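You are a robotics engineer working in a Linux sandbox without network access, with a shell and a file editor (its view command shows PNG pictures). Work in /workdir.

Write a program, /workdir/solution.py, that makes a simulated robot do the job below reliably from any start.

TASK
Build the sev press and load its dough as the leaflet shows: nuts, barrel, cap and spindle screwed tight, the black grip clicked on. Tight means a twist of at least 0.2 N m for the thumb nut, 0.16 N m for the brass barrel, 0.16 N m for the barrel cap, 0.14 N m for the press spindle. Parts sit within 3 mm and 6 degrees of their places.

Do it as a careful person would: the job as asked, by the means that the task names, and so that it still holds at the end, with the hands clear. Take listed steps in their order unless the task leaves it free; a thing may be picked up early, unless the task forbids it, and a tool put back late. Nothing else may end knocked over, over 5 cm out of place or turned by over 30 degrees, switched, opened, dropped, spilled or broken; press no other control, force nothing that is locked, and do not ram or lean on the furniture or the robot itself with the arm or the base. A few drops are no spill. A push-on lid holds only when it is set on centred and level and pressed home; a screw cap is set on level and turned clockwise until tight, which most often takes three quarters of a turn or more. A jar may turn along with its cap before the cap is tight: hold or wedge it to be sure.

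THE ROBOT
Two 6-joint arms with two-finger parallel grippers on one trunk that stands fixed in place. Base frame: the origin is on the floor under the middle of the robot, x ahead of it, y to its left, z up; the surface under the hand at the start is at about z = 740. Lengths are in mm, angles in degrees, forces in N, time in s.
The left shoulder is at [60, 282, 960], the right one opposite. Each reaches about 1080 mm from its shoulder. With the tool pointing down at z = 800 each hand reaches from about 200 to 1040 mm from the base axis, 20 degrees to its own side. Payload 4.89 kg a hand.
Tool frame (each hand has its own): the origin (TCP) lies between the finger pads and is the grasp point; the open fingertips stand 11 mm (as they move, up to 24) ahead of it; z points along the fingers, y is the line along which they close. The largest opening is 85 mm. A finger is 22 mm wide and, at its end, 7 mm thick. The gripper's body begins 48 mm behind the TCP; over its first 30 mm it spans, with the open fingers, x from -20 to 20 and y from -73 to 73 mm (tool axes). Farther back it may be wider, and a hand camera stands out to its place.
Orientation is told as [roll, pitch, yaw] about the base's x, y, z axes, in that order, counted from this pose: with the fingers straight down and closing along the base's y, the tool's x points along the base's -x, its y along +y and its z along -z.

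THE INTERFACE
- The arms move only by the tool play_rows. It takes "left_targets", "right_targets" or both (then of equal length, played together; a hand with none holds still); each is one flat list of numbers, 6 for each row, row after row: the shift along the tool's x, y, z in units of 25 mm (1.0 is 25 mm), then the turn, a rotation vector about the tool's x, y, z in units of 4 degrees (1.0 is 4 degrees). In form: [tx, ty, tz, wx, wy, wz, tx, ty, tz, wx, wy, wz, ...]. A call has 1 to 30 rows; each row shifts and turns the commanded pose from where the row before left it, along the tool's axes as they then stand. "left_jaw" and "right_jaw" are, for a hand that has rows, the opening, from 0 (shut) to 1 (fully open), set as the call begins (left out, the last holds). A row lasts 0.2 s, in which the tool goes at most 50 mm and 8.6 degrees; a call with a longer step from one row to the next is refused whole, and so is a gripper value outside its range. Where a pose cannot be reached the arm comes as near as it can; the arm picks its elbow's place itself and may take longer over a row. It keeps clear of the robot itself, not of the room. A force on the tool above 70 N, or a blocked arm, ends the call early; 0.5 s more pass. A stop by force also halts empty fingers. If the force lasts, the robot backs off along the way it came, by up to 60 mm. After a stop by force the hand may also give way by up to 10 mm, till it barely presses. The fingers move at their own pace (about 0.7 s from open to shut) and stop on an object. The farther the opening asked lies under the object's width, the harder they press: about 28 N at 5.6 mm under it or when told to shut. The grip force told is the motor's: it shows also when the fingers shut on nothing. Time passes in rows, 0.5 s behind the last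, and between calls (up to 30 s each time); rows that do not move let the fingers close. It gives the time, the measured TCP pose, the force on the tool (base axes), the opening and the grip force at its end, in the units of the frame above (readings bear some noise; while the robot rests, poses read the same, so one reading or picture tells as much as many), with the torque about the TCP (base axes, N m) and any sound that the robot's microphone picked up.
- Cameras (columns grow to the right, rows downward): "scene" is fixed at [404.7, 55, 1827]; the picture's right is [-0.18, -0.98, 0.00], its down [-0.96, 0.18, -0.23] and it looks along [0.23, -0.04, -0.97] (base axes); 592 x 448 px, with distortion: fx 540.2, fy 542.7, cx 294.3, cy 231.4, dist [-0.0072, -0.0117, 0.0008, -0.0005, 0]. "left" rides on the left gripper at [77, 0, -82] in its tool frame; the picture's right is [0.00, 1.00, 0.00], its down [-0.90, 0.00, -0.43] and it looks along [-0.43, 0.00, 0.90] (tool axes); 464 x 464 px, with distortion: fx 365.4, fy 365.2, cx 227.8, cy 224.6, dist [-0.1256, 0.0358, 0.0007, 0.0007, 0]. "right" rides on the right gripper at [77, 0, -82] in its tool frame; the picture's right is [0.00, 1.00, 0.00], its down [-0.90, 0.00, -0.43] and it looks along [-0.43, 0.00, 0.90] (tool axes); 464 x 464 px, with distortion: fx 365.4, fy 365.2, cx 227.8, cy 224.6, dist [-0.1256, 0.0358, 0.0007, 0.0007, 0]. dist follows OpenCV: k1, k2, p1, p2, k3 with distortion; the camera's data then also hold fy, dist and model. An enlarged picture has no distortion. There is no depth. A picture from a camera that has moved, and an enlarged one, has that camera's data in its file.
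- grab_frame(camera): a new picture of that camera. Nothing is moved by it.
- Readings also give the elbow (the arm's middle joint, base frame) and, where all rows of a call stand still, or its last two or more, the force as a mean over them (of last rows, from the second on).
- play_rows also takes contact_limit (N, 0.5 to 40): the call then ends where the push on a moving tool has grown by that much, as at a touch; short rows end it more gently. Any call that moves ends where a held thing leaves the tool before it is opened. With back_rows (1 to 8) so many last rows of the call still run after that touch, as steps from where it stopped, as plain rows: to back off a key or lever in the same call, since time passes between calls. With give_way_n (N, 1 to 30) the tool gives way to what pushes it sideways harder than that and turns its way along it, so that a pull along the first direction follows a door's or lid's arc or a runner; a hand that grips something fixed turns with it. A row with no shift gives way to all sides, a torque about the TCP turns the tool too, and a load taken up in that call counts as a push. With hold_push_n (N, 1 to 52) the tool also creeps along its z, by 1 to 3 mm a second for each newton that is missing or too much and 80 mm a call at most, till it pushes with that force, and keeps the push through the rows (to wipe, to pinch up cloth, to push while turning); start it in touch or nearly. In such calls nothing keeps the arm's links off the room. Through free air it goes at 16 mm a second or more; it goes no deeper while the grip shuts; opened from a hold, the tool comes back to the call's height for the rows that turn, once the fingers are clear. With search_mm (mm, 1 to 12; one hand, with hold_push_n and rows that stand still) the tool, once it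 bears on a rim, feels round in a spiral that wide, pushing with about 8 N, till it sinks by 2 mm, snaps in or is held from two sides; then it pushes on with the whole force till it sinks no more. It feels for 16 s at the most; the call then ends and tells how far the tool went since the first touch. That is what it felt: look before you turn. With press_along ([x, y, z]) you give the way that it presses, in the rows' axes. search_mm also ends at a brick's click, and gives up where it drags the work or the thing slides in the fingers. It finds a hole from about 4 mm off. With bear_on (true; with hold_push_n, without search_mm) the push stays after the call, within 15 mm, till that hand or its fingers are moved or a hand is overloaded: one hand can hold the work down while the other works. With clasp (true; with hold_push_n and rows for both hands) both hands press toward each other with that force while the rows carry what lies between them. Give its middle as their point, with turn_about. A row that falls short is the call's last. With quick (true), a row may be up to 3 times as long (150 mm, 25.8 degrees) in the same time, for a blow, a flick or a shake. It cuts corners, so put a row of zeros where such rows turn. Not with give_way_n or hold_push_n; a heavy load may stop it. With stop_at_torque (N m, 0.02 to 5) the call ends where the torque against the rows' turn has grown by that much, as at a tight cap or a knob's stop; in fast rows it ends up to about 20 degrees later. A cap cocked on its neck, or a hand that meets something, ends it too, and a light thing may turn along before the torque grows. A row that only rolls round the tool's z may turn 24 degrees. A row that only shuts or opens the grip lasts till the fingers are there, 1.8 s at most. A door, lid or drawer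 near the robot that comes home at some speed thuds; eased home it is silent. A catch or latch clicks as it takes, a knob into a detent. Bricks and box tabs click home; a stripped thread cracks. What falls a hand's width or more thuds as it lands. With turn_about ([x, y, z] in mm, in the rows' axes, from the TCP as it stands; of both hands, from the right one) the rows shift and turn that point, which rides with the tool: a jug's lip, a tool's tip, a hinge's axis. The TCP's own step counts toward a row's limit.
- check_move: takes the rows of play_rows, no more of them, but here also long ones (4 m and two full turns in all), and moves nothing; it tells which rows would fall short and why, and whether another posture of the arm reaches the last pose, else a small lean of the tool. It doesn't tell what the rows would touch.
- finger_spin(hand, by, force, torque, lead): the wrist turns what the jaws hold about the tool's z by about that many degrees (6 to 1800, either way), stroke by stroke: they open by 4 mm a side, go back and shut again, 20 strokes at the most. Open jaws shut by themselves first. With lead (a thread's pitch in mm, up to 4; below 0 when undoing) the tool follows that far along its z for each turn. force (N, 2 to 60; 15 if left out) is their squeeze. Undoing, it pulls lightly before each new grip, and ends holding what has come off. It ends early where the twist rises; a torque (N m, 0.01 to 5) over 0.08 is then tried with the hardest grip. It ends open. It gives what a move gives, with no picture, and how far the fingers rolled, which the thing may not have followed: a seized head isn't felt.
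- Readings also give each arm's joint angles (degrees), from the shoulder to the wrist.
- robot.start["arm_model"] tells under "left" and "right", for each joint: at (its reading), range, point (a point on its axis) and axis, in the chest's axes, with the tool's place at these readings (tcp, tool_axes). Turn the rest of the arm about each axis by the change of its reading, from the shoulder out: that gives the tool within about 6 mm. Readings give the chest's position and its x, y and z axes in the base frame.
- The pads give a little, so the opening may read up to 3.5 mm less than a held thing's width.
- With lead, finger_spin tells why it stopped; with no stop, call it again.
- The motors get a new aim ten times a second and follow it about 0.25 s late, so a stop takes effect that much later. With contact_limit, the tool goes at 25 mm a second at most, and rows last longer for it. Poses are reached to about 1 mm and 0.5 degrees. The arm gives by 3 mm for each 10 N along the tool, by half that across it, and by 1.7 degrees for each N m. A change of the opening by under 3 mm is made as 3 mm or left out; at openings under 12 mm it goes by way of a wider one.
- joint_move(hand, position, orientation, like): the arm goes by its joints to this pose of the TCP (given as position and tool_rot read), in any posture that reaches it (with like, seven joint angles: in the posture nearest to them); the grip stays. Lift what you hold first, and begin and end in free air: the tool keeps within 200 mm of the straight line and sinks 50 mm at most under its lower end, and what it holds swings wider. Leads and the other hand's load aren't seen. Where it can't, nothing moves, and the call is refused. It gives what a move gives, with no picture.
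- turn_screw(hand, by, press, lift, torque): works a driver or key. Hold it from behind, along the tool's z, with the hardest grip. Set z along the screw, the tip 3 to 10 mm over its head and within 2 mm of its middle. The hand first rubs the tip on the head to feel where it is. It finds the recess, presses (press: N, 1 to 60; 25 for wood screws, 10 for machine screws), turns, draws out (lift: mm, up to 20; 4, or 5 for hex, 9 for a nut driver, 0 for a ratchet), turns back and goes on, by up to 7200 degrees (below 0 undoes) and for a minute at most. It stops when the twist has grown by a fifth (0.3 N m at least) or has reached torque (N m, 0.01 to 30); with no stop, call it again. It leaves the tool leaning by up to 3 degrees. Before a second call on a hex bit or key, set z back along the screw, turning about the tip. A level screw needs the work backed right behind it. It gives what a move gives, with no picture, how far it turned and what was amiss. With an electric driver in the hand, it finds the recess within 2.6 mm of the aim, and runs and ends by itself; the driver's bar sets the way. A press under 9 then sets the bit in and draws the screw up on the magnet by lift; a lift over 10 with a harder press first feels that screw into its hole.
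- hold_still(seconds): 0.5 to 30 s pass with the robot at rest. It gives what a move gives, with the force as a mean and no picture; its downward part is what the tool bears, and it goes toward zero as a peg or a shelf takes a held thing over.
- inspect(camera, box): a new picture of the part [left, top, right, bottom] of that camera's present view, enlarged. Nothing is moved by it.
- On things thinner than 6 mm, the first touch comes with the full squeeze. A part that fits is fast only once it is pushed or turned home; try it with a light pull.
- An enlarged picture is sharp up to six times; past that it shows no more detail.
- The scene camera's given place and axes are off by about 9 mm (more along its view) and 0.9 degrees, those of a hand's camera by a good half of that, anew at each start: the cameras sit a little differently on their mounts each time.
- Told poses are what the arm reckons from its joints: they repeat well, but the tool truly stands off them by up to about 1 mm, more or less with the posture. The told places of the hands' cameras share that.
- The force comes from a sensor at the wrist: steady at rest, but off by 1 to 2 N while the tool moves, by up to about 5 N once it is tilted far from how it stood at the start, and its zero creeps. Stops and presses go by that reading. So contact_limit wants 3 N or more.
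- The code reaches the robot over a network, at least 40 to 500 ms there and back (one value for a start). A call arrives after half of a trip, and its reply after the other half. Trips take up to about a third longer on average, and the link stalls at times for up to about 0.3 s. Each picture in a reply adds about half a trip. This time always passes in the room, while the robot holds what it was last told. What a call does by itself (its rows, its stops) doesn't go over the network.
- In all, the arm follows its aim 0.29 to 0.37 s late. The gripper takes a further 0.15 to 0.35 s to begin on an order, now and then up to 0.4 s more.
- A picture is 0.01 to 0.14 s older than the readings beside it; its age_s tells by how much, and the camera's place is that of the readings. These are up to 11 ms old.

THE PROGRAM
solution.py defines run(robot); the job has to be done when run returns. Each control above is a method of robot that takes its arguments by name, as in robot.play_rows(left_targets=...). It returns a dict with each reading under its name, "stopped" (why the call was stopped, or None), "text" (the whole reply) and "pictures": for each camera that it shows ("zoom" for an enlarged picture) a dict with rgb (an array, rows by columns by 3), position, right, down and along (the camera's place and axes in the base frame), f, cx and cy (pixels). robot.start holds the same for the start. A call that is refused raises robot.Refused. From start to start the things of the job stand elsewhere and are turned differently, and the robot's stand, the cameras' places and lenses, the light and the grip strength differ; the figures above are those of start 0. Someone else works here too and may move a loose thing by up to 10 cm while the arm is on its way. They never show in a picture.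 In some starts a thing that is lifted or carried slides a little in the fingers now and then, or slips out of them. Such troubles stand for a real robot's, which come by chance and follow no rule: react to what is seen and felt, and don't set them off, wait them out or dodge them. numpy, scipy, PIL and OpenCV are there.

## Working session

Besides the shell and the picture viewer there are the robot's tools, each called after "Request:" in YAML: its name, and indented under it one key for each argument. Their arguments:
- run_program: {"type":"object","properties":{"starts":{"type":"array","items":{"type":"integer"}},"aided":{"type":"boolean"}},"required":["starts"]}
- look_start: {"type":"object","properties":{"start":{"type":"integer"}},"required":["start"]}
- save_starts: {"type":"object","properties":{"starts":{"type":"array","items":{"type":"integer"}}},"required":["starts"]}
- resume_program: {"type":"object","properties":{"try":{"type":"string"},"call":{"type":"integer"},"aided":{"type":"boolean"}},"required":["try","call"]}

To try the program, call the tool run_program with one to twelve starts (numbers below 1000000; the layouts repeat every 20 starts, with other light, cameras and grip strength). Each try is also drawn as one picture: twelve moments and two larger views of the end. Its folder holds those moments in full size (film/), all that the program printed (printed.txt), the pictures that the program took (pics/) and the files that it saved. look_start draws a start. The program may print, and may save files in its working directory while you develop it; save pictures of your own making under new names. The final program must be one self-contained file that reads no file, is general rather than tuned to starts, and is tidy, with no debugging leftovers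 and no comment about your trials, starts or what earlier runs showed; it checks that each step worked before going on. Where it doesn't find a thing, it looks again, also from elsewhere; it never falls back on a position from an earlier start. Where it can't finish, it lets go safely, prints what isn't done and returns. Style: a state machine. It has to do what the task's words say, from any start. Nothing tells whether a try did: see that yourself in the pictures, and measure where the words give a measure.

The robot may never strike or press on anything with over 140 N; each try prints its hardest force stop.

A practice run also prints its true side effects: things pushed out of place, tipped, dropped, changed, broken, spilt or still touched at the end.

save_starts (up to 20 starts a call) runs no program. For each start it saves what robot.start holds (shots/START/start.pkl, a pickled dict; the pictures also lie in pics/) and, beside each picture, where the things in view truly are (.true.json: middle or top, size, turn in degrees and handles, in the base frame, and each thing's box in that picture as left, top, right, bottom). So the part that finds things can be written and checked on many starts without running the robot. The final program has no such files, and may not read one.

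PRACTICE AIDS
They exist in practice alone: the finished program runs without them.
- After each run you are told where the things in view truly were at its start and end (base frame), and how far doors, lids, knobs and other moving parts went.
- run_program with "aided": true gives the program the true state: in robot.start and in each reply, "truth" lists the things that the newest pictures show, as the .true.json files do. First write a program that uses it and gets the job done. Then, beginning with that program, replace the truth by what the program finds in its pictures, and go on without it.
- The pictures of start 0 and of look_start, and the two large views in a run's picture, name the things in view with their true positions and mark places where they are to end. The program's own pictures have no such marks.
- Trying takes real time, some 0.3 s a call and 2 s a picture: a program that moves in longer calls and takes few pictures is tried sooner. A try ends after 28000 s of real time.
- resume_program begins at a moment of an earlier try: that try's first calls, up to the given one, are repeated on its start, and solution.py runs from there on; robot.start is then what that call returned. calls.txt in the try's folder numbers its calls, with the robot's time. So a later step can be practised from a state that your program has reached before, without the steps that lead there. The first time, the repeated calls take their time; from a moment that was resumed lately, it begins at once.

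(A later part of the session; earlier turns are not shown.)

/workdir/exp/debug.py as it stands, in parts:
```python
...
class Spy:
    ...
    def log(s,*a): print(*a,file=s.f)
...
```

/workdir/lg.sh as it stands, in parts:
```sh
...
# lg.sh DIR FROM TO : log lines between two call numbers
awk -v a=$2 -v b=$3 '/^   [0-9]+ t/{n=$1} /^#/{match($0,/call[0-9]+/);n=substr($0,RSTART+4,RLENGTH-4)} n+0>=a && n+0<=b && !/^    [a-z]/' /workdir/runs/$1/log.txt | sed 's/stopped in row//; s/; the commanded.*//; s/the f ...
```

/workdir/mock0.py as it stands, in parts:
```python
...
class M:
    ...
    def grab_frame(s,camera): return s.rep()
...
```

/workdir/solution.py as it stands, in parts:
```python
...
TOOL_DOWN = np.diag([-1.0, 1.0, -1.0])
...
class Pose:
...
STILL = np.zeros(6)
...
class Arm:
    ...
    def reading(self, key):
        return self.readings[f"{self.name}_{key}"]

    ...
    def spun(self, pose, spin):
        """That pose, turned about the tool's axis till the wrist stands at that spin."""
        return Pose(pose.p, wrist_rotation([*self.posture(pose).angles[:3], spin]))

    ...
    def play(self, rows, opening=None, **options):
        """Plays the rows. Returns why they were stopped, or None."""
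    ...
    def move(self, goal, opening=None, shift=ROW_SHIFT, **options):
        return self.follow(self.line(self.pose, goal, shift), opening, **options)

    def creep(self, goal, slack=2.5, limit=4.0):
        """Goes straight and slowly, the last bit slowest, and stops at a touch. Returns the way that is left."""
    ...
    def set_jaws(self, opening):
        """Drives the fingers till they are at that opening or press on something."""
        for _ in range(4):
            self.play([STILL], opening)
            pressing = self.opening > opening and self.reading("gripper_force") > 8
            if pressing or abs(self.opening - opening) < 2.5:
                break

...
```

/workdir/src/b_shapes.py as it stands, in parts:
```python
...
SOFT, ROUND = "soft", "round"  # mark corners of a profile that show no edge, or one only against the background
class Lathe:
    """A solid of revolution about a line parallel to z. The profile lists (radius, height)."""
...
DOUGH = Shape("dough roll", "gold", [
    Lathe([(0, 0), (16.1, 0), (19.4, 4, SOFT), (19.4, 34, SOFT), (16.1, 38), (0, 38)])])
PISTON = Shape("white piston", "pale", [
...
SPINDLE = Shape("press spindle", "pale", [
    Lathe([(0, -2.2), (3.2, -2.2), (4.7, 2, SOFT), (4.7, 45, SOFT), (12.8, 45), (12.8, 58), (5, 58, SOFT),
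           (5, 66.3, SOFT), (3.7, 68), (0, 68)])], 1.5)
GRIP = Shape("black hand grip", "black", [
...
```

```bash
cd /workdir; ls exp runs; cat data.py
```

```text
exp:
collect.py
common.py
debug.py
e1.py
e2.py
e3.py
e4.py

runs:
002_start1
003_start18
003_start9
004_start9
005_start0
005_start6
006_start0
006_start1
006_start10
006_start11
006_start2
006_start3
006_start4
006_start5
006_start6
006_start7
006_start8
006_start9
007_start4
007_start9
008_start4
009_start4
010_start4
011_start4
012_start0
012_start1
012_start10
012_start6
013_start12
013_start13
013_start14
013_start15
013_start16
013_start18
013_start2
013_start3
014_start0
014_start15
014_start2
014_start6
exec(open('dev.py').read())
def unpack(d,mount=None):
    a=FakeArm(dict(h=d['h'],p=d['tp'],R=d['tR']),mount,d['w'])
    return View(dict(rgb=d['rgb'],position=d['p'],right=d['R'][:,0],down=d['R'][:,1],along=d['R'][:,2],f=d['f'],cx=d['c'][0],cy=d['c'][1]),a)
def data(s):
    return pickle.load(open(sorted(glob.glob(f'runs/*_start{s}/data.pkl'))[-1],'rb'))
def true_base(s):
    b=[t for t in truth(s) if t['name']=='press base'][0]
    return Pose([*b['centre'][:2],740],turn(EZ,b['yaw']))
LAYOUTS=[0,1,2,3,6,10,12,13,14,15,16,18]
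LOOSE=[DISH,SLEEVE,SLEEVE,SLEEVE,CRADLE,NUT,NUT,NUT,DIE,BARREL,DOUGH,PISTON,CAP,SPINDLE,GRIP]
def mounts(s):
    f=f'v/mount{s}.pkl'
    if not os.path.exists(f):
        D=data(s);pickle.dump({h:calibrate([unpack(d) for d in D['cal',h]],true_base(s))[0] for h in('left','right')},open(f,'wb'))
    return pickle.load(open(f,'rb'))
def survey(s):
    M=mounts(s);return [unpack(d,M[d['h']]) for d in data(s)['survey']]
def true_middle(t):
    c=np.array(t['centre'])
    return c-turn(EZ,t['yaw'])@[0,15,0] if 'cradle' in t['name'] else c
def report(s,parts):
    out=[]
    for t in truth(s):
        sh=NAMES.get(t['name'])
        if sh in(None,BASE): continue
        c=[p for p in parts if p.shape is sh]
        if not c: out.append(f'{sh.name} MISSING');continue
        p=min(c,key=lambda p:np.linalg.norm(p.middle-true_middle(t)));e=np.linalg.norm(p.middle-true_middle(t))
        dt=min(abs(p.pose.tilt-t['tilt']),abs(180-p.pose.tilt-t['tilt']) if sh in(SLEEVE,DOUGH,PISTON) else 999)
        out.append(f"{sh.name.split()[-1]} {p.score*100:.0f}"+(f"[e{e:.0f} t{p.pose.tilt:.0f}/{t['tilt']}]" if e>5 or dt>8 else ''))
    print('   ',' '.join(out))
SHAPES={s.name:s for s in list(NAMES.values())+[BOARD,HOLDER,RAILS,LEAFLET]}
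def found(s): return [Item(SHAPES[n],Pose(p,R),sc) for n,p,R,sc in pickle.load(open(f'v/found{s}.pkl','rb'))]
```

```bash
cd /workdir && python - <<'E'
import re
p='src/b_shapes.py';s=open(p).read()
s=s.replace('''    Lathe([(0, 0), (16.1, 0), (19.4, 4, SOFT), (19.4, 34, SOFT), (16.1, 38), (0, 38)])])''',
'''    Lathe([(0, 0), (15.85, 0), (17.45, 2.25, ROUND), (19.2, 4.4, ROUND), (19.2, 33.6, ROUND), (17.45, 35.75, ROUND),
           (15.85, 38), (0, 38)])])''')
s=s.replace('''    Lathe([(0, -2.2), (3.2, -2.2), (4.7, 2, SOFT), (4.7, 45, SOFT), (12.8, 45), (12.8, 58), (5, 58, SOFT),
           (5, 66.3, SOFT), (3.7, 68), (0, 68)])], 1.5)''','''    Lathe([(0, -1.45), (3.1, -1.45), (4.7, 2.75, ROUND), (4.7, 45.6, SOFT), (12.75, 45.6), (12.75, 57.75),
           (5, 57.75, SOFT), (5, 66.05, ROUND), (3.7, 67.75), (0, 67.75)])], 1.5)''')
open(p,'w').write(s)
E
cat exp/common.py
cat > exp/e5.py <<'E'

import pickle
def run(robot):
    rd=dict(robot.start);arm=Arm(robot,'right',rd)
    T=[t for t in robot.start['truth'] if 'dough' in t['name']][0];print(T)
    c=np.array(T['centre'],float)
    def at(h,spin): return arm.spun(Pose([c[0],c[1],749+h],TOOL_DOWN),spin)
    def show(tag):
        print(tag,'w',arm.opening,'g',arm.reading('gripper_force'),'F',arm.reading('ft_force'),'t',rd['t'])
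    def look():
        nonlocal c
        arm.move(at(90,arm.spin),shift=12);arm.move(at(125,arm.spin),85)
        v=arm.look(c,36)
        r=robot.grab_frame(camera='scene');T=[t for t in r['truth'] if 'dough' in t['name']][0];c=np.array(T['centre'],float)
        print('LOOK',{k:v for k,v in T.items() if k not in('box','name')})
    arm.move(at(250,0));arm.move(at(125,0));look()
    odd=int(round(abs(c[0]+c[1])))%2
    plans=[(0,[47,44,41,38,35]),(60,[46,43,40,37,34]),(120,[48,45,42,39,36,33]),(30,[52,35])]
    for spin,ws in plans:
        arm.move(at(90,spin),ws[0]);arm.set_jaws(ws[0]);arm.creep(at(47,spin))
        for w in ws[1:]:
            st=arm.play([STILL]*2,w);show(f'{spin} {w} {st and st[-30:]}')
        arm.play([STILL]*5);show('rest')
        arm.set_jaws(50);look()
    if abs(c[0]-721)<8:
        arm.move(at(90,90),52);arm.creep(at(47,90));arm.set_jaws(0);arm.play([STILL]*5);show('hard');arm.set_jaws(55);look()
E
cat src/[a-d]_*.py exp/e5.py > solution.py; python -c "import runpy;runpy.run_path('solution.py')"
```

```text
# ---- experiment helpers
import pickle
class X:
    def __init__(s,robot):
        import pickle
        s.robot=robot
        s.rd=dict(robot.start)
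        if 'arm_model' not in robot.start or 'left' not in robot.start.get('pictures',{}):
            st=pickle.load(open('/workdir/shots/0/start.pkl','rb'))
            for k in ('arm_model','pictures','chest position'): robot.start[k]=st[k]
        s.L=Arm(robot,'left',s.rd);s.R=Arm(robot,'right',s.rd)
    def say(s,a,tag):
        r=s.rd;h=a.name
        print(f"{tag}: t{r['t']} p{r[h+'_position']} r{r[h+'_tool_rot']} F{r[h+'_ft_force']} T{r[h+'_ft_torque']} w{r[h+'_gripper_width']} g{r[h+'_gripper_force']} stop={r['stopped']}", r.pop('heard',''))
    def text(s): print('   TEXT',s.rd['text'][:700].replace('\n',' | '))
    def truth(s):
        T={}
        for c in ('scene',):
            for t in s.robot.grab_frame(camera=c)['truth']: T[t['name'],tuple(t['centre'])]=t
        return list(T.values())
    def show(s,name,near=None):
        for t in s.truth():
            if name in t['name']: print('   TRUE',t['name'],t['centre'],t.get('yaw'),t.get('tilt'),t.get('foot_top_z'))
    def over(s,a,p,yaw,z=930,opening=None):
        q=a.pose
        P=[]
        if q.p[2]<z-1: P+=a.line(q,Pose([q.p[0],q.p[1],z],q.R))
        P+=a.line(P[-1] if P else q,Pose([p[0],p[1],z],tool_rotation(yaw)))
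        a.follow(P,opening)
    def pick(s,a,p,tipz,width,yaw,squeeze=None,slack=14):
        s.over(a,p,yaw,opening=min(85,width+slack))
        g=Pose([p[0],p[1],tipz+fingertip_lead(width)],tool_rotation(yaw))
        a.move(g.moved([0,0,15]));a.move(g,shift=8);a.settle(g)
        a.set_jaws(width-8 if squeeze is None else width-squeeze);s.say(a,'gripped')
        a.move(g.moved([0,0,20]),shift=10)
        return g
    def lower(s,a,p,z,yaw,above=8,limit=4):
        s.over(a,p,yaw)
        g=Pose([p[0],p[1],z+above],tool_rotation(yaw))
        a.move(g.moved([0,0,10]));a.move(g,shift=5);a.settle(g);s.say(a,'above')
def things(n):
    import json
    T={}
    for c in ['scene','left','right']:
        for t in json.load(open(f'/workdir/shots/{n%20}/pics/000_{c}.true.json'))['things']: T[(t['name'],tuple(t['centre']))]=t
    return list(T.values())
def layout(robot):
    for n in range(20):
        st=pickle.load(open(f'/workdir/shots/{n}/start.pkl','rb'))
        if np.linalg.norm(np.array(st['left_position'])-robot.start['left_position'])<3: return n
```

Request:
run_program:
  starts: [0,15]
  aided: true

```text
start 0: the program ran to its end; ended at 121 s after 65 calls; force stops 0; side effects: sev dough broken; picture: runs/015_start0/film.png
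truly, at the start (base frame, mm): press base middle [744.0, 36.0, 774.0], turned -112.0 degrees; catch dish middle [752.0, 244.0, 761.0], turned 102.0 degrees; leg sleeve middle [673.0, 207.0, 770.0], turned -170.0 degrees; leg sleeve middle [630.0, 314.0, 770.0], turned 122.0 degrees; leg sleeve middle [666.0, 318.0, 770.0], turned 6.0 degrees; three-armed cradle middle [806.0, 393.0, 763.0], turned -150.0 degrees; steel die middle [635.0, -145.0, 755.0], turned -90.0 degrees; dough roll middle [721.0, -237.0, 768.0], turned 71.0 degrees; white piston middle [725.0, -145.0, 760.0], turned -90.0 degrees; thumb nut middle [625.0, 190.0, 756.0], turned -90.0 degrees; thumb nut middle [625.0, 250.0, 756.0], turned -90.0 degrees; thumb nut middle [581.0, 402.0, 752.0], turned 87.0 degrees; brass barrel middle [818.0, -330.0, 782.0], turned -13.0 degrees; barrel cap middle [640.0, -215.0, 759.0], turned -172.0 degrees; press spindle middle [842.0, -136.0, 760.0], turned -86.0 degrees; black hand grip middle [628.0, -291.0, 762.0], turned 83.0 degrees
truly, at the end (base frame, mm): press base middle [744.0, 36.0, 774.0], turned -112.0 degrees; catch dish middle [752.0, 244.0, 761.0], turned 102.0 degrees; leg sleeve middle [673.0, 207.0, 770.0], turned -170.0 degrees; leg sleeve middle [630.0, 314.0, 770.0], turned 122.0 degrees; leg sleeve middle [666.0, 318.0, 770.0], turned 6.0 degrees; three-armed cradle middle [806.0, 393.0, 763.0], turned -150.0 degrees; steel die middle [635.0, -145.0, 755.0], turned -90.0 degrees; dough roll middle [721.0, -237.0, 768.0], turned 69.0 degrees; white piston middle [725.0, -145.0, 760.0], turned -90.0 degrees; thumb nut middle [625.0, 190.0, 756.0], turned -90.0 degrees; thumb nut middle [625.0, 250.0, 756.0], turned -90.0 degrees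; thumb nut middle [581.0, 402.0, 752.0], turned 87.0 degrees; brass barrel middle [818.0, -330.0, 782.0], turned -13.0 degrees; barrel cap middle [640.0, -215.0, 759.0], turned -172.0 degrees; press spindle middle [856.0, -136.0, 760.0], turned -13.0 degrees; black hand grip middle [628.0, -291.0, 762.0], turned 84.0 degrees
{'name': 'dough roll', 'centre': [721.0, -237.0, 768.0], 'size': [39.0, 39.0, 38.0], 'yaw': 71.0, 'tilt': 0, 'foot_top_z': [749.0, 787.0]}
LOOK {'centre': [721.0, -237.0, 768.0], 'size': [39.0, 39.0, 38.0], 'yaw': 71.0, 'tilt': 0, 'foot_top_z': [749.0, 787.0]}
0 44 None w 43.9 g 0.1 F [-0.1, 0.0, 0.7] t 17.4
0 41 None w 41.2 g 0.0 F [0.0, -0.2, 0.7] t 19.0
0 38 None w 38.4 g 1.2 F [-0.2, 0.0, 0.8] t 21.3
0 35 d pose is now the measured one w 35.5 g 0.1 F [0.1, 0.0, 0.6] t 23.6
rest w 36.0 g 1.1 F [0.1, -0.2, 0.7] t 25.8
LOOK {'centre': [721.0, -237.0, 768.0], 'size': [39.0, 39.0, 38.0], 'yaw': 71.0, 'tilt': 0, 'foot_top_z': [749.0, 787.0]}
60 43 None w 43.2 g 0.2 F [-0.1, -0.1, 0.5] t 42.9
60 40 None w 40.4 g 0.1 F [-0.2, 0.1, 0.7] t 44.5
60 37 None w 37.6 g 0.7 F [-0.3, 0.1, 0.7] t 46.1
60 34 None w 33.6 g 4.8 F [0.1, -0.2, 1.7] t 48.1
rest w 33.6 g 5.0 F [0.3, 0.0, 1.9] t 50.3
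LOOK {'centre': [721.0, -237.0, 768.0], 'size': [39.0, 39.0, 38.0], 'yaw': 72.0, 'tilt': 0, 'foot_top_z': [749.0, 787.0]}
120 45 None w 45.1 g 0.1 F [-0.1, -0.2, 0.5] t 66.9
120 42 None w 42.0 g 0.0 F [-0.1, -0.3, 0.6] t 68.6
120 39 None w 39.1 g 0.1 F [-0.2, -0.2, 0.7] t 70.2
120 36 d pose is now the measured one w 36.4 g 0.1 F [-0.1, -0.1, 0.8] t 72.4
120 33 d pose is now the measured one w 34.4 g 1.5 F [0.0, -0.1, 0.8] t 74.7
rest w 40.0 g 2.3 F [-0.1, 0.0, 0.7] t 75.8
LOOK {'centre': [721.0, -237.0, 768.0], 'size': [39.0, 39.0, 38.0], 'yaw': 70.0, 'tilt': 0, 'foot_top_z': [749.0, 787.0]}
30 35 None w 35.2 g 0.8 F [-0.2, 0.4, 1.0] t 92.7
rest w 35.2 g 1.1 F [-0.1, 0.3, 1.1] t 94.9
LOOK {'centre': [721.0, -237.0, 768.0], 'size': [39.0, 39.0, 38.0], 'yaw': 70.0, 'tilt': 0, 'foot_top_z': [749.0, 787.0]}
hard w 17.6 g 23.3 F [-0.3, 0.2, 3.2] t 113.1
LOOK {'centre': [721.0, -237.0, 768.0], 'size': [39.0, 39.0, 38.0], 'yaw': 69.0, 'tilt': 0, 'foot_top_z': [749.0, 787.0]}

start 15: the program ran to its end; ended at 96 s after 56 calls; force stops 0; side effects: none; picture: runs/015_start15/film.png
truly, at the start (base frame, mm): press base middle [708.0, 114.0, 774.0], turned -91.0 degrees; catch dish middle [765.0, 260.0, 761.0], turned -90.0 degrees; leg sleeve middle [652.0, 245.0, 770.0], turned -168.0 degrees; leg sleeve middle [614.0, 439.0, 770.0], turned -152.0 degrees; leg sleeve middle [589.0, 394.0, 770.0], turned -176.0 degrees; three-armed cradle middle [794.0, 415.0, 759.0], turned 18.0 degrees; steel die middle [548.0, -88.0, 755.0], turned -1.0 degrees; dough roll middle [752.0, -204.0, 768.0], turned -110.0 degrees; white piston middle [675.0, -95.0, 760.0], turned -90.0 degrees; thumb nut middle [586.0, 222.0, 756.0], turned 44.0 degrees; thumb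 nut middle [575.0, 300.0, 756.0], turned -90.0 degrees; thumb nut middle [517.0, 379.0, 747.0], turned 64.0 degrees; brass barrel middle [772.0, -299.0, 782.0], turned 179.0 degrees; barrel cap middle [565.0, -190.0, 759.0], turned 169.0 degrees; press spindle middle [610.0, -56.0, 757.0], turned 76.0 degrees; black hand grip middle [450.0, -230.0, 753.0], turned 11.0 degrees
truly, at the end (base frame, mm): press base middle [708.0, 114.0, 774.0], turned -91.0 degrees; catch dish middle [765.0, 260.0, 761.0], turned -90.0 degrees; leg sleeve middle [652.0, 245.0, 770.0], turned -168.0 degrees; leg sleeve middle [614.0, 439.0, 770.0], turned -152.0 degrees; leg sleeve middle [589.0, 394.0, 770.0], turned -176.0 degrees; three-armed cradle middle [794.0, 415.0, 759.0], turned 18.0 degrees; steel die middle [548.0, -88.0, 755.0], turned -1.0 degrees; dough roll middle [751.0, -204.0, 768.0], turned -110.0 degrees; white piston middle [675.0, -95.0, 760.0], turned -90.0 degrees; thumb nut middle [586.0, 222.0, 756.0], turned 44.0 degrees; thumb nut middle [575.0, 300.0, 756.0], turned -90.0 degrees; thumb nut middle [517.0, 379.0, 747.0], turned 64.0 degrees; brass barrel middle [772.0, -299.0, 782.0], turned 179.0 degrees; barrel cap middle [565.0, -190.0, 759.0], turned 169.0 degrees; press spindle middle [612.0, -56.0, 757.0], turned 46.0 degrees; black hand grip middle [450.0, -230.0, 753.0], turned 11.0 degrees
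{'name': 'dough roll', 'centre': [752.0, -204.0, 768.0], 'size': [39.0, 39.0, 38.0], 'yaw': -110.0, 'tilt': 0, 'foot_top_z': [749.0, 787.0]}
LOOK {'centre': [752.0, -204.0, 768.0], 'size': [39.0, 39.0, 38.0], 'yaw': -110.0, 'tilt': 0, 'foot_top_z': [749.0, 787.0]}
0 44 None w 44.5 g 0.0 F [0.0, -0.1, 0.2] t 16.4
0 41 None w 41.1 g 0.0 F [0.0, -0.3, -0.1] t 17.8
0 38 None w 38.5 g 0.5 F [-0.3, 0.3, 0.0] t 19.9
0 35 None w 35.1 g 2.5 F [0.1, 0.0, 1.2] t 21.7
rest w 35.1 g 2.9 F [-0.2, 0.0, 1.6] t 23.8
LOOK {'centre': [752.0, -204.0, 768.0], 'size': [39.0, 39.0, 38.0], 'yaw': -110.0, 'tilt': 0, 'foot_top_z': [749.0, 787.0]}
60 43 None w 43.2 g 0.1 F [-0.2, 0.4, 0.0] t 38.5
60 40 None w 40.0 g 0.1 F [0.0, 0.2, 0.0] t 40.0
60 37 None w 37.7 g 0.7 F [0.1, -0.1, 0.4] t 42.0
60 34 None w 34.8 g 3.6 F [-0.2, 0.0, 0.6] t 43.8
rest w 34.8 g 3.2 F [-0.2, 0.0, 0.7] t 45.9
LOOK {'centre': [752.0, -204.0, 768.0], 'size': [39.0, 39.0, 38.0], 'yaw': -110.0, 'tilt': 0, 'foot_top_z': [749.0, 787.0]}
120 45 None w 45.2 g 0.0 F [0.0, 0.2, 0.0] t 61.4
120 42 None w 42.4 g 0.0 F [0.1, 0.1, 0.1] t 62.9
120 39 None w 39.3 g 0.1 F [0.1, 0.0, 0.1] t 64.9
120 36 d pose is now the measured one w 36.9 g 0.9 F [0.3, 0.5, -0.5] t 67.2
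120 33 None w 33.5 g 3.1 F [0.3, 0.1, 0.5] t 68.9
rest w 33.5 g 3.7 F [0.2, 0.2, 1.1] t 70.9
LOOK {'centre': [751.0, -204.0, 768.0], 'size': [39.0, 39.0, 38.0], 'yaw': -109.0, 'tilt': 0, 'foot_top_z': [749.0, 787.0]}
30 35 None w 35.1 g 1.1 F [0.5, 0.5, 0.2] t 87.2
rest w 35.1 g 2.4 F [0.4, 0.3, 0.3] t 89.2
LOOK {'centre': [751.0, -204.0, 768.0], 'size': [39.0, 39.0, 38.0], 'yaw': -110.0, 'tilt': 0, 'foot_top_z': [749.0, 787.0]}
```

```bash
cd /workdir && ls runs/015_start0/pics runs/015_start15/pics | head -40; python - <<'E'
import glob,numpy as np
from PIL import Image
rows=[]
for r in('015_start0','015_start15'):
    fs=sorted(glob.glob(f'runs/{r}/pics/*zoom.png'));ims=[np.array(Image.open(f).convert('RGB').resize((400,400))) for f in fs]
    ims+=[ims[0]*0]*(6-len(ims));rows+=[np.hstack(ims[:3]),np.hstack(ims[3:])]
Image.fromarray(np.vstack(rows)).resize((1050,1400)).save('v/a.png')
E
sed -n 28,45p runs/015_start0/calls.txt | cut -c1-250
```

```text
runs/015_start0/pics:
000_left.json
000_left.png
000_right.json
000_right.png
000_scene.json
000_scene.png
006_zoom.json
006_zoom.png
007_scene.json
007_scene.png
022_zoom.json
022_zoom.png
023_scene.json
023_scene.png
038_zoom.json
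038_zoom.png
039_scene.json
039_scene.png
055_zoom.json
055_zoom.png
056_scene.json
056_scene.png
067_zoom.json
067_zoom.png
068_scene.json
068_scene.png
078_zoom.json
078_zoom.png
079_scene.json
079_scene.png

runs/015_start15/pics:
000_left.json
000_left.png
000_right.json
000_right.png
000_scene.json
000_scene.png
006_zoom.json
28 52.5 s play_rows
29 54.5 s play_rows
30 56.7 s play_rows
31 57.2 s inspect
32 57.9 s grab_frame
33 60.1 s play_rows
34 61.5 s play_rows
35 65.3 s play_rows
36 66.9 s play_rows
37 68.6 s play_rows
38 70.2 s play_rows
39 72.4 s play_rows
40 74.7 s play_rows
41 75.8 s play_rows
42 77.6 s play_rows
43 79.6 s play_rows
44 81.7 s play_rows
45 82.2 s inspect
```

View /workdir/v/a.png

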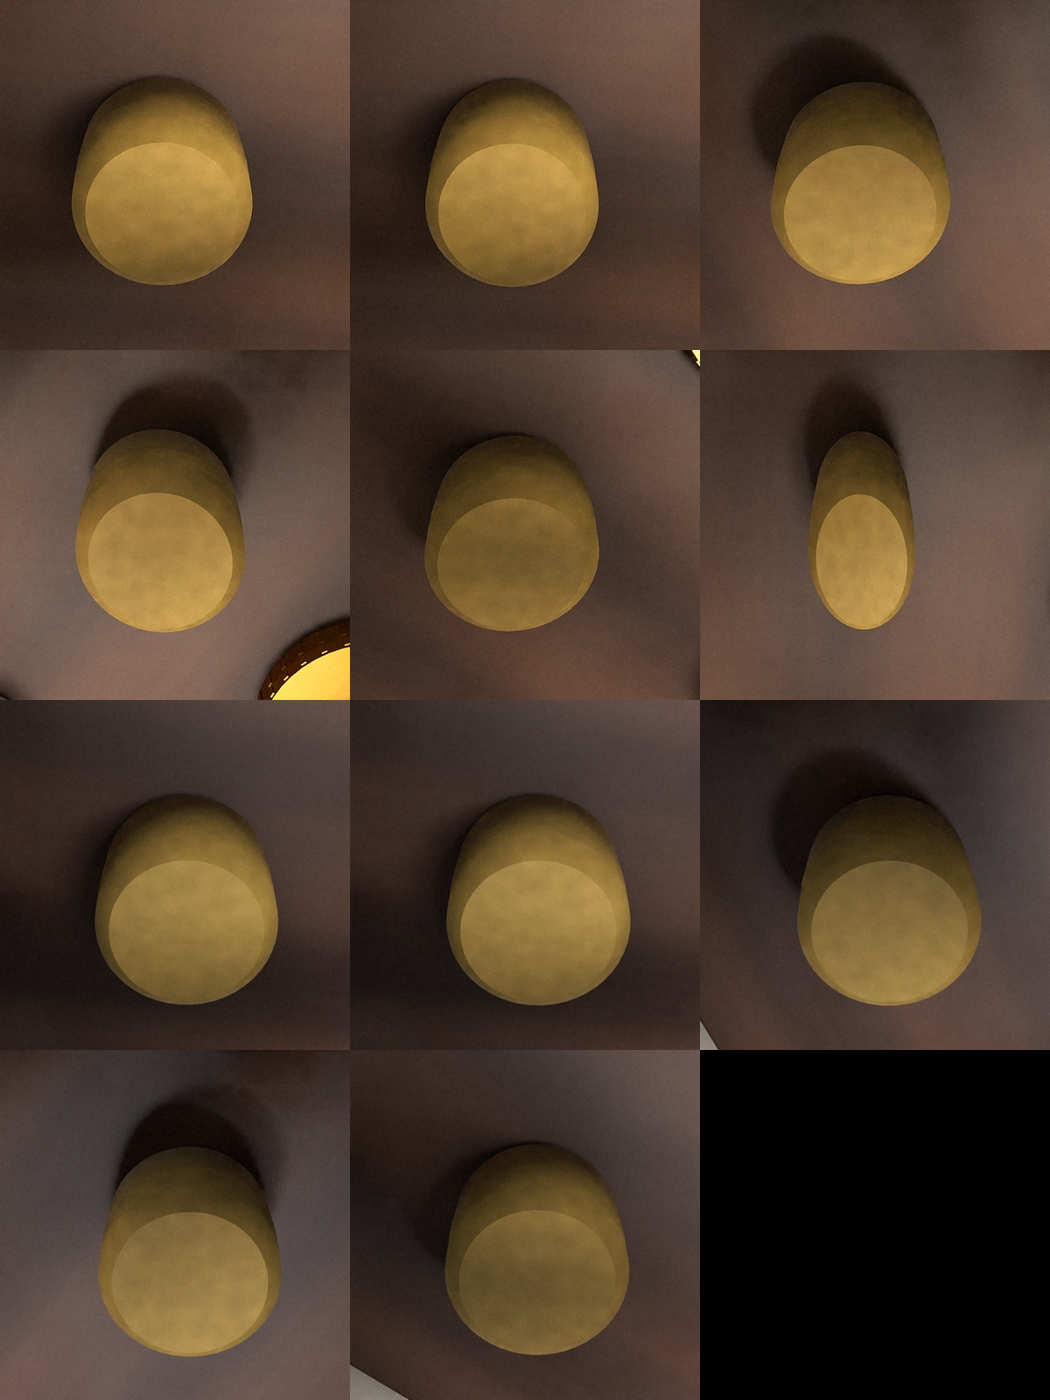

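```bash
cd /workdir && rm -rf /workdir/v/lock*; cat > exp/e6.py <<'E'

import os
def run(robot):
    for w in (32,29.5,27,24):
        try: os.mkdir(f'/workdir/v/lock{w}');break
        except FileExistsError: pass
        except OSError: w=(32,29.5,27,24)[int(robot.start['pictures']['left']['f']*1000)%4];break
    rd=dict(robot.start);arm=Arm(robot,'right',rd)
    T=[t for t in robot.start['truth'] if 'dough' in t['name']][0]
    c=np.array(T['centre'],float)
    def at(h,spin): return arm.spun(Pose([c[0],c[1],749+h],TOOL_DOWN),spin)
    def show(tag): print(tag,'w',arm.opening,'g',arm.reading('gripper_force'),end='; ')
    arm.move(at(250,0));arm.move(at(125,0));arm.look(c,36)
    arm.move(at(90,0),50);arm.set_jaws(50);arm.creep(at(47,0))
    for k in range(4): st=arm.play([STILL]*2,w);show(f'{w} {bool(st)}')
    arm.set_jaws(50);arm.move(at(90,arm.spin),shift=12);arm.move(at(125,arm.spin),85);arm.look(c,36)
E
cat src/[a-d]_*.py exp/e6.py > solution.py; python -c "import runpy;runpy.run_path('solution.py')"
```

```text
(no output)
```

Request:
run_program:
  starts: [0,20,40,60]
  aided: true

```text
start 0: the program ran to its end; ended at 26 s after 14 calls; force stops 0; side effects: none; picture: runs/016_start0/film.png
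truly, at the start (base frame, mm): press base middle [744.0, 36.0, 774.0], turned -112.0 degrees; catch dish middle [752.0, 244.0, 761.0], turned 102.0 degrees; leg sleeve middle [673.0, 207.0, 770.0], turned -170.0 degrees; leg sleeve middle [630.0, 314.0, 770.0], turned 122.0 degrees; leg sleeve middle [666.0, 318.0, 770.0], turned 6.0 degrees; three-armed cradle middle [806.0, 393.0, 763.0], turned -150.0 degrees; steel die middle [635.0, -145.0, 755.0], turned -90.0 degrees; dough roll middle [721.0, -237.0, 768.0], turned 71.0 degrees; white piston middle [725.0, -145.0, 760.0], turned -90.0 degrees; thumb nut middle [625.0, 190.0, 756.0], turned -90.0 degrees; thumb nut middle [625.0, 250.0, 756.0], turned -90.0 degrees; thumb nut middle [581.0, 402.0, 752.0], turned 87.0 degrees; brass barrel middle [818.0, -330.0, 782.0], turned -13.0 degrees; barrel cap middle [640.0, -215.0, 759.0], turned -172.0 degrees; press spindle middle [842.0, -136.0, 760.0], turned -86.0 degrees; black hand grip middle [628.0, -291.0, 762.0], turned 83.0 degrees
truly, at the end (base frame, mm): press base middle [744.0, 36.0, 774.0], turned -112.0 degrees; catch dish middle [752.0, 244.0, 761.0], turned 102.0 degrees; leg sleeve middle [673.0, 207.0, 770.0], turned -170.0 degrees; leg sleeve middle [630.0, 314.0, 770.0], turned 122.0 degrees; leg sleeve middle [666.0, 318.0, 770.0], turned 6.0 degrees; three-armed cradle middle [806.0, 393.0, 763.0], turned -150.0 degrees; steel die middle [635.0, -145.0, 755.0], turned -90.0 degrees; dough roll middle [721.0, -237.0, 768.0], turned 71.0 degrees; white piston middle [725.0, -145.0, 760.0], turned -90.0 degrees; thumb nut middle [625.0, 190.0, 756.0], turned -90.0 degrees; thumb nut middle [625.0, 250.0, 756.0], turned -90.0 degrees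; thumb nut middle [581.0, 402.0, 752.0], turned 87.0 degrees; brass barrel middle [818.0, -330.0, 782.0], turned -13.0 degrees; barrel cap middle [640.0, -215.0, 759.0], turned -172.0 degrees; press spindle middle [856.0, -136.0, 760.0], turned -13.0 degrees; black hand grip middle [628.0, -291.0, 762.0], turned 83.0 degrees
32 False w 31.9 g 8.2; 32 False w 31.9 g 7.4; 32 False w 31.9 g 7.7; 32 False w 31.9 g 7.9;

start 20: the program ran to its end; ended at 22 s after 14 calls; force stops 0; side effects: none; picture: runs/016_start20/film.png
truly, at the start (base frame, mm): press base middle [744.0, 37.0, 774.0], turned -112.0 degrees; catch dish middle [752.0, 244.0, 761.0], turned 102.0 degrees; leg sleeve middle [673.0, 207.0, 770.0], turned -170.0 degrees; leg sleeve middle [630.0, 314.0, 770.0], turned 122.0 degrees; leg sleeve middle [666.0, 318.0, 770.0], turned 6.0 degrees; three-armed cradle middle [806.0, 393.0, 763.0], turned -150.0 degrees; steel die middle [635.0, -145.0, 755.0], turned -90.0 degrees; dough roll middle [721.0, -237.0, 768.0], turned 71.0 degrees; white piston middle [725.0, -145.0, 760.0], turned -90.0 degrees; thumb nut middle [625.0, 190.0, 756.0], turned -90.0 degrees; thumb nut middle [625.0, 250.0, 756.0], turned -90.0 degrees; thumb nut middle [581.0, 402.0, 752.0], turned 87.0 degrees; brass barrel middle [818.0, -330.0, 782.0], turned -13.0 degrees; barrel cap middle [640.0, -215.0, 759.0], turned -172.0 degrees; press spindle middle [842.0, -135.0, 760.0], turned -86.0 degrees; black hand grip middle [628.0, -291.0, 762.0], turned 84.0 degrees
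truly, at the end (base frame, mm): press base middle [744.0, 37.0, 774.0], turned -112.0 degrees; catch dish middle [752.0, 244.0, 761.0], turned 102.0 degrees; leg sleeve middle [673.0, 207.0, 770.0], turned -170.0 degrees; leg sleeve middle [630.0, 314.0, 770.0], turned 122.0 degrees; leg sleeve middle [666.0, 318.0, 770.0], turned 6.0 degrees; three-armed cradle middle [806.0, 393.0, 763.0], turned -150.0 degrees; steel die middle [635.0, -145.0, 755.0], turned -90.0 degrees; dough roll middle [721.0, -237.0, 768.0], turned 71.0 degrees; white piston middle [725.0, -145.0, 760.0], turned -90.0 degrees; thumb nut middle [625.0, 190.0, 756.0], turned -90.0 degrees; thumb nut middle [625.0, 250.0, 756.0], turned -90.0 degrees; thumb nut middle [581.0, 402.0, 752.0], turned 87.0 degrees; brass barrel middle [818.0, -330.0, 782.0], turned -13.0 degrees; barrel cap middle [640.0, -215.0, 759.0], turned -172.0 degrees; press spindle middle [856.0, -136.0, 760.0], turned -13.0 degrees; black hand grip middle [628.0, -291.0, 762.0], turned 84.0 degrees
27 False w 30.4 g 9.8; 27 False w 30.4 g 9.7; 27 False w 30.4 g 10.2; 27 False w 30.4 g 9.2;

start 40: the program ran to its end; ended at 18 s after 14 calls; force stops 0; side effects: sev dough broken; picture: runs/016_start40/film.png
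truly, at the start (base frame, mm): press base middle [744.0, 37.0, 774.0], turned -112.0 degrees; catch dish middle [752.0, 244.0, 761.0], turned 102.0 degrees; leg sleeve middle [673.0, 207.0, 770.0], turned -170.0 degrees; leg sleeve middle [630.0, 314.0, 770.0], turned 122.0 degrees; leg sleeve middle [666.0, 318.0, 770.0], turned 6.0 degrees; three-armed cradle middle [806.0, 393.0, 763.0], turned -150.0 degrees; steel die middle [635.0, -145.0, 755.0], turned -90.0 degrees; dough roll middle [721.0, -237.0, 768.0], turned 71.0 degrees; white piston middle [725.0, -145.0, 760.0], turned -90.0 degrees; thumb nut middle [625.0, 190.0, 756.0], turned -90.0 degrees; thumb nut middle [625.0, 250.0, 756.0], turned -90.0 degrees; thumb nut middle [581.0, 402.0, 752.0], turned 87.0 degrees; brass barrel middle [818.0, -330.0, 782.0], turned -13.0 degrees; barrel cap middle [640.0, -215.0, 759.0], turned -172.0 degrees; press spindle middle [842.0, -135.0, 760.0], turned -86.0 degrees; black hand grip middle [628.0, -291.0, 762.0], turned 84.0 degrees
truly, at the end (base frame, mm): press base middle [744.0, 37.0, 774.0], turned -112.0 degrees; catch dish middle [752.0, 244.0, 761.0], turned 102.0 degrees; leg sleeve middle [673.0, 207.0, 770.0], turned -170.0 degrees; leg sleeve middle [630.0, 314.0, 770.0], turned 122.0 degrees; leg sleeve middle [666.0, 318.0, 770.0], turned 6.0 degrees; three-armed cradle middle [806.0, 393.0, 763.0], turned -150.0 degrees; steel die middle [635.0, -145.0, 755.0], turned -90.0 degrees; dough roll middle [721.0, -236.0, 768.0], turned 71.0 degrees; white piston middle [725.0, -145.0, 760.0], turned -90.0 degrees; thumb nut middle [625.0, 190.0, 756.0], turned -90.0 degrees; thumb nut middle [625.0, 250.0, 756.0], turned -90.0 degrees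; thumb nut middle [581.0, 402.0, 752.0], turned 87.0 degrees; brass barrel middle [818.0, -330.0, 782.0], turned -13.0 degrees; barrel cap middle [640.0, -215.0, 759.0], turned -172.0 degrees; press spindle middle [842.0, -135.0, 760.0], turned -86.0 degrees; black hand grip middle [628.0, -291.0, 762.0], turned 84.0 degrees
24 False w 27.5 g 12.4; 24 False w 27.5 g 12.4; 24 False w 27.5 g 12.2; 24 False w 27.5 g 12.1;

start 60: the program ran to its end; ended at 19 s after 14 calls; force stops 0; side effects: none; picture: runs/016_start60/film.png
truly, at the start (base frame, mm): press base middle [744.0, 37.0, 774.0], turned -112.0 degrees; catch dish middle [752.0, 244.0, 761.0], turned 102.0 degrees; leg sleeve middle [673.0, 207.0, 770.0], turned -170.0 degrees; leg sleeve middle [630.0, 314.0, 770.0], turned 122.0 degrees; leg sleeve middle [666.0, 318.0, 770.0], turned 6.0 degrees; three-armed cradle middle [806.0, 393.0, 763.0], turned -150.0 degrees; steel die middle [635.0, -145.0, 755.0], turned -90.0 degrees; dough roll middle [721.0, -237.0, 768.0], turned 71.0 degrees; white piston middle [725.0, -145.0, 760.0], turned -90.0 degrees; thumb nut middle [625.0, 190.0, 756.0], turned -90.0 degrees; thumb nut middle [625.0, 250.0, 756.0], turned -90.0 degrees; thumb nut middle [581.0, 402.0, 752.0], turned 87.0 degrees; brass barrel middle [818.0, -330.0, 782.0], turned -13.0 degrees; barrel cap middle [640.0, -215.0, 759.0], turned -172.0 degrees; press spindle middle [842.0, -135.0, 760.0], turned -86.0 degrees; black hand grip middle [628.0, -291.0, 762.0], turned 84.0 degrees
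truly, at the end (base frame, mm): press base middle [744.0, 37.0, 774.0], turned -112.0 degrees; catch dish middle [752.0, 244.0, 761.0], turned 102.0 degrees; leg sleeve middle [673.0, 207.0, 770.0], turned -170.0 degrees; leg sleeve middle [630.0, 314.0, 770.0], turned 122.0 degrees; leg sleeve middle [666.0, 318.0, 770.0], turned 6.0 degrees; three-armed cradle middle [806.0, 393.0, 763.0], turned -150.0 degrees; steel die middle [635.0, -145.0, 755.0], turned -90.0 degrees; dough roll middle [721.0, -237.0, 768.0], turned 71.0 degrees; white piston middle [725.0, -145.0, 760.0], turned -90.0 degrees; thumb nut middle [625.0, 190.0, 756.0], turned -90.0 degrees; thumb nut middle [625.0, 250.0, 756.0], turned -90.0 degrees; thumb nut middle [581.0, 402.0, 752.0], turned 87.0 degrees; brass barrel middle [818.0, -330.0, 782.0], turned -13.0 degrees; barrel cap middle [640.0, -215.0, 759.0], turned -172.0 degrees; press spindle middle [842.0, -135.0, 760.0], turned -86.0 degrees; black hand grip middle [628.0, -291.0, 762.0], turned 84.0 degrees
29.5 False w 32.5 g 7.4; 29.5 False w 32.5 g 6.6; 29.5 False w 32.5 g 7.1; 29.5 False w 32.5 g 7.5;
```

```bash
cd /workdir && for r in 014_start0 014_start2 014_start6 014_start15; do echo == $r; grep -A4 '^# start_thread' runs/$r/log.txt | grep -v '^--' | grep -E 'start_thread|hold=|contact=5' | sed 's/stopped in row//; s/; the commanded.*//; s/the force on the tool changed by as much.*/touch/; s/(right hand)//; s/(left hand)//; s/, /,/g; s/ r\[[^]]*\]//; s/ T\[[^]]*\]//' | cut -c1-130 | paste - - - | sed 's/  */ /g; s/# start_thread//; s/call[0-9]* t[0-9.]*//'; done
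```

```text
== 014_start0
 thumb nut 	 221 t439.7 l n13 hold=3.5 p[735.9,97.3,834.3] F[0.5,0.0,3.9] w23.6 g27.6 	 222 t442.5 l n7 contact=5 p[735.9,97.3,834.3] F[0.6,0.0,0.4] w23.6 g27.7 STOP 7 : touch
 thumb nut 	 270 t551.4 l n13 hold=3.5 p[696.9,0.7,834.6] F[0.7,0.3,3.0] w23.6 g27.7 	 271 t554.2 l n7 contact=5 p[696.9,0.7,834.6] F[-0.1,0.7,-1.0] w23.6 g28.1 STOP 7 : touch
 thumb nut 	 334 t701.9 l n13 hold=3.5 p[800.3,15.5,834.4] F[2.5,1.8,3.5] w25.6 g27.8 	 335 t704.7 l n7 contact=5 p[800.2,15.5,834.4] F[4.2,-1.2,0.1] w25.6 g27.3 STOP 7 : touch
 brass barrel 	 446 t933.1 r n13 hold=3.5 p[743.9,36.4,868.0] F[1.4,-1.7,2.7] w49.2 g27.4 	 447 t935.9 r n7 contact=5 p[743.9,36.4,868.0] F[3.5,1.4,-1.1] w49.2 g27.4 STOP 7 : touch
 barrel cap 	 572 t1181.0 r n13 hold=3.5 p[743.4,36.6,889.2] F[1.9,0.8,2.8] w57.1 g26.9 	 573 t1183.6 r n7 contact=5 p[743.4,36.6,889.2] F[-0.2,1.0,0.7] w57.1 g27.4 STOP 7 : touch
 press spindle 	 608 t1259.8 r n7 hold=3.5 p[716.5,26.3,944.5] F[-0.1,1.4,3.8] w25.9 g27.8 	 609 t1262.4 r n7 contact=5 p[716.8,26.4,947.6] F[0.0,1.5,3.9] w25.9 g27.6 
 press spindle 	 626 t1320.1 r n7 hold=3.5 p[725.3,44.7,940.5] F[-1.5,-2.4,3.0] w25.9 g27.4 	 627 t1322.5 r n7 contact=5 p[725.4,44.7,940.6] F[-3.3,-1.7,4.1] w25.9 g27.8 STOP 7 : touch
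== 014_start2
 thumb nut 	 172 t264.9 l n13 hold=3.5 p[604.7,202.8,835.1] F[-0.8,0.0,3.5] w24.8 g23.2 	 173 t267.0 l n7 contact=5 p[604.7,202.8,835.1] F[-0.6,0.1,0.1] w24.8 g23.0 STOP 7 : touch
 thumb nut 	 225 t362.1 l n13 hold=3.5 p[609.7,98.6,834.5] F[-3.0,2.0,1.7] w23.5 g22.2 	 226 t364.4 l n7 contact=5 p[609.7,98.6,834.5] F[-1.0,0.5,-0.2] w23.5 g23.3 STOP 7 : touch
 thumb nut 	 275 t454.8 l n13 hold=3.5 p[697.4,155.7,834.9] F[0.6,-0.1,3.7] w23.5 g22.5 	 276 t457.0 l n7 contact=5 p[697.4,155.7,834.9] F[-0.8,0.5,-0.5] w23.5 g23.4 STOP 7 : touch
 brass barrel 	 384 t635.5 r n13 hold=3.5 p[636.1,152.6,866.0] F[-4.8,-2.7,0.6] w48.5 g23.4 	 385 t637.8 r n7 contact=5 p[636.1,152.6,866.0] F[-4.0,-1.7,-5.4] w48.5 g23.0 
 barrel cap 	 463 t763.1 r n13 hold=3.5 p[636.2,152.7,888.0] F[-3.8,1.7,2.1] w57.2 g22.8 	 464 t765.4 r n7 contact=5 p[636.3,152.7,888.0] F[-2.0,1.2,-2.9] w57.2 g22.1 
 press spindle 	 497 t824.5 r n13 hold=3.5 p[635.5,152.5,949.5] F[1.4,3.3,2.9] w25.5 g22.7 	 498 t827.3 r n7 contact=5 p[635.8,152.8,949.6] F[-0.3,-0.5,-1.5] w25.5 g22.6 STOP 7 : touch
== 014_start6
 thumb nut 	 178 t274.2 l n13 hold=3.5 p[680.6,129.5,834.3] F[-0.4,0.4,3.0] w25.5 g24.7 	 179 t276.4 l n7 contact=5 p[680.6,129.5,834.3] F[-0.6,0.5,-1.0] w25.5 g25.2 STOP 7 : touch
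 thumb nut 	 231 t365.1 l n13 hold=3.5 p[780.4,98.2,834.3] F[2.8,-2.5,1.5] w23.7 g24.9 	 232 t366.6 l n7 contact=5 p[780.4,98.1,834.3] F[3.5,-0.4,0.2] w23.7 g24.7 STOP 5 : touch
 thumb nut 	 286 t459.8 l n13 hold=3.5 p[757.9,199.5,834.7] F[0.3,-3.2,2.9] w25.2 g25.0 	 287 t461.8 l n7 contact=5 p[757.9,199.5,834.7] F[0.5,-0.8,0.5] w25.2 g25.0 STOP 7 : touch
 brass barrel 	 358 t584.5 r n13 hold=3.5 p[738.9,141.4,866.9] F[-1.2,-3.7,1.3] w48.3 g24.5 	 359 t586.6 r n7 contact=5 p[738.9,141.5,866.9] F[-0.8,-3.2,-4.0] w48.3 g24.2 
 barrel cap 	 465 t751.5 r n13 hold=3.5 p[739.7,141.6,888.2] F[0.0,-2.6,1.3] w57.9 g24.6 	 466 t753.6 r n7 contact=5 p[739.7,141.6,888.2] F[0.4,-2.2,-4.2] w57.9 g25.1 
 press spindle 	 502 t818.6 l n7 hold=3.5 p[724.4,150.9,943.5] F[3.1,2.0,1.8] w25.2 g24.8 	 503 t820.8 l n7 contact=5 p[724.3,150.5,945.2] F[2.3,1.9,-1.3] w25.2 g24.6 
== 014_start15
 thumb nut 	 215 t424.8 r n13 hold=3.5 p[678.7,167.9,834.2] F[1.2,-2.6,3.0] w25.5 g35.6 	 216 t427.4 r n7 contact=5 p[678.8,167.9,834.2] F[1.0,-0.5,0.5] w25.2 g35.8 STOP 7 : touch
 thumb nut 	 261 t531.9 l n13 hold=3.5 p[677.4,62.9,834.9] F[0.9,-1.6,2.5] w24.7 g36.3 	 262 t534.5 l n7 contact=5 p[677.3,63.0,834.9] F[2.5,-2.7,-1.1] w24.7 g36.0 STOP 7 : touch
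 thumb nut 	 318 t649.6 l n13 hold=3.5 p[769.2,113.8,834.6] F[-1.3,0.5,3.5] w23.7 g35.5 	 319 t652.4 l n7 contact=5 p[769.2,113.8,834.6] F[-0.6,0.5,-1.9] w23.7 g36.1 STOP 7 : touch
 brass barrel 	 394 t806.2 r n13 hold=3.5 p[708.7,115.0,866.4] F[5.3,-0.2,1.6] w48.9 g35.4 	 395 t808.8 r n7 contact=5 p[708.7,115.0,866.5] F[1.7,-0.2,-2.4] w48.9 g35.6 STOP 7 : touch
 barrel cap 	 517 t1035.4 r n13 hold=3.5 p[709.1,115.1,888.3] F[1.1,-3.0,2.6] w56.7 g36.0 	 518 t1037.9 r n7 contact=5 p[709.0,115.1,888.3] F[2.5,-2.4,-4.7] w56.7 g35.8 
 press spindle 	 564 t1127.8 r n7 hold=3.5 p[695.9,126.9,946.4] F[-1.5,-1.9,3.8] w25.2 g35.9 	 565 t1130.3 r n7 contact=5 p[696.3,127.3,947.2] F[0.6,-1.0,-2.4] w25.2 g35.9 
 press spindle 	 625 t1238.7 r n7 hold=3.5 p[691.9,108.5,943.8] F[4.9,7.1,2.0] w25.2 g36.1 	 626 t1241.2 r n7 contact=5 p[692.4,108.7,943.7] F[4.8,5.4,-1.5] w25.2 g35.3 STOP 7 : touch
```

```bash
cd /workdir && python - <<'E'
import re,collections
for r in ('014_start2','014_start6'):
    L=[l.split() for l in open(f'runs/{r}/log.txt') if l.startswith('#')]
    T=collections.Counter();N=collections.Counter()
    for a,b in zip(L,L[1:]):
        T[a[1]]+=float(b[-1][1:])-float(a[-1][1:]);N[a[1]]+=int(b[-2][4:])-int(a[-2][4:])
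    print(r,{k:(round(v),N[k]) for k,v in T.items()})
E
grep -n '^# screw' runs/014_start2/log.txt; 
```

```text
014_start2 {'survey': (72, 70), 'locate': (131, 70), 'pick': (167, 100), 'fit_part': (189, 120), 'check': (25, 45), 'next_step': (0, 0), 'start_thread': (43, 18), 'screw': (276, 119), 'recover': (6, 1), 'click': (14, 7), 'try_grip': (13, 7)}
014_start6 {'survey': (54, 45), 'locate': (134, 68), 'pick': (184, 117), 'fit_part': (185, 124), 'check': (26, 48), 'next_step': (0, 0), 'start_thread': (61, 24), 'screw': (274, 128), 'set_down': (10, 5), 'click': (14, 7), 'try_grip': (12, 7)}
223:# screw thumb nut call174 t268.4
285:# screw thumb nut call227 t365.6
344:# screw thumb nut call277 t458.4
482:# screw brass barrel call386 t639.6
587:# screw barrel cap call465 t766.8
631:# screw press spindle call499 t829.0
```

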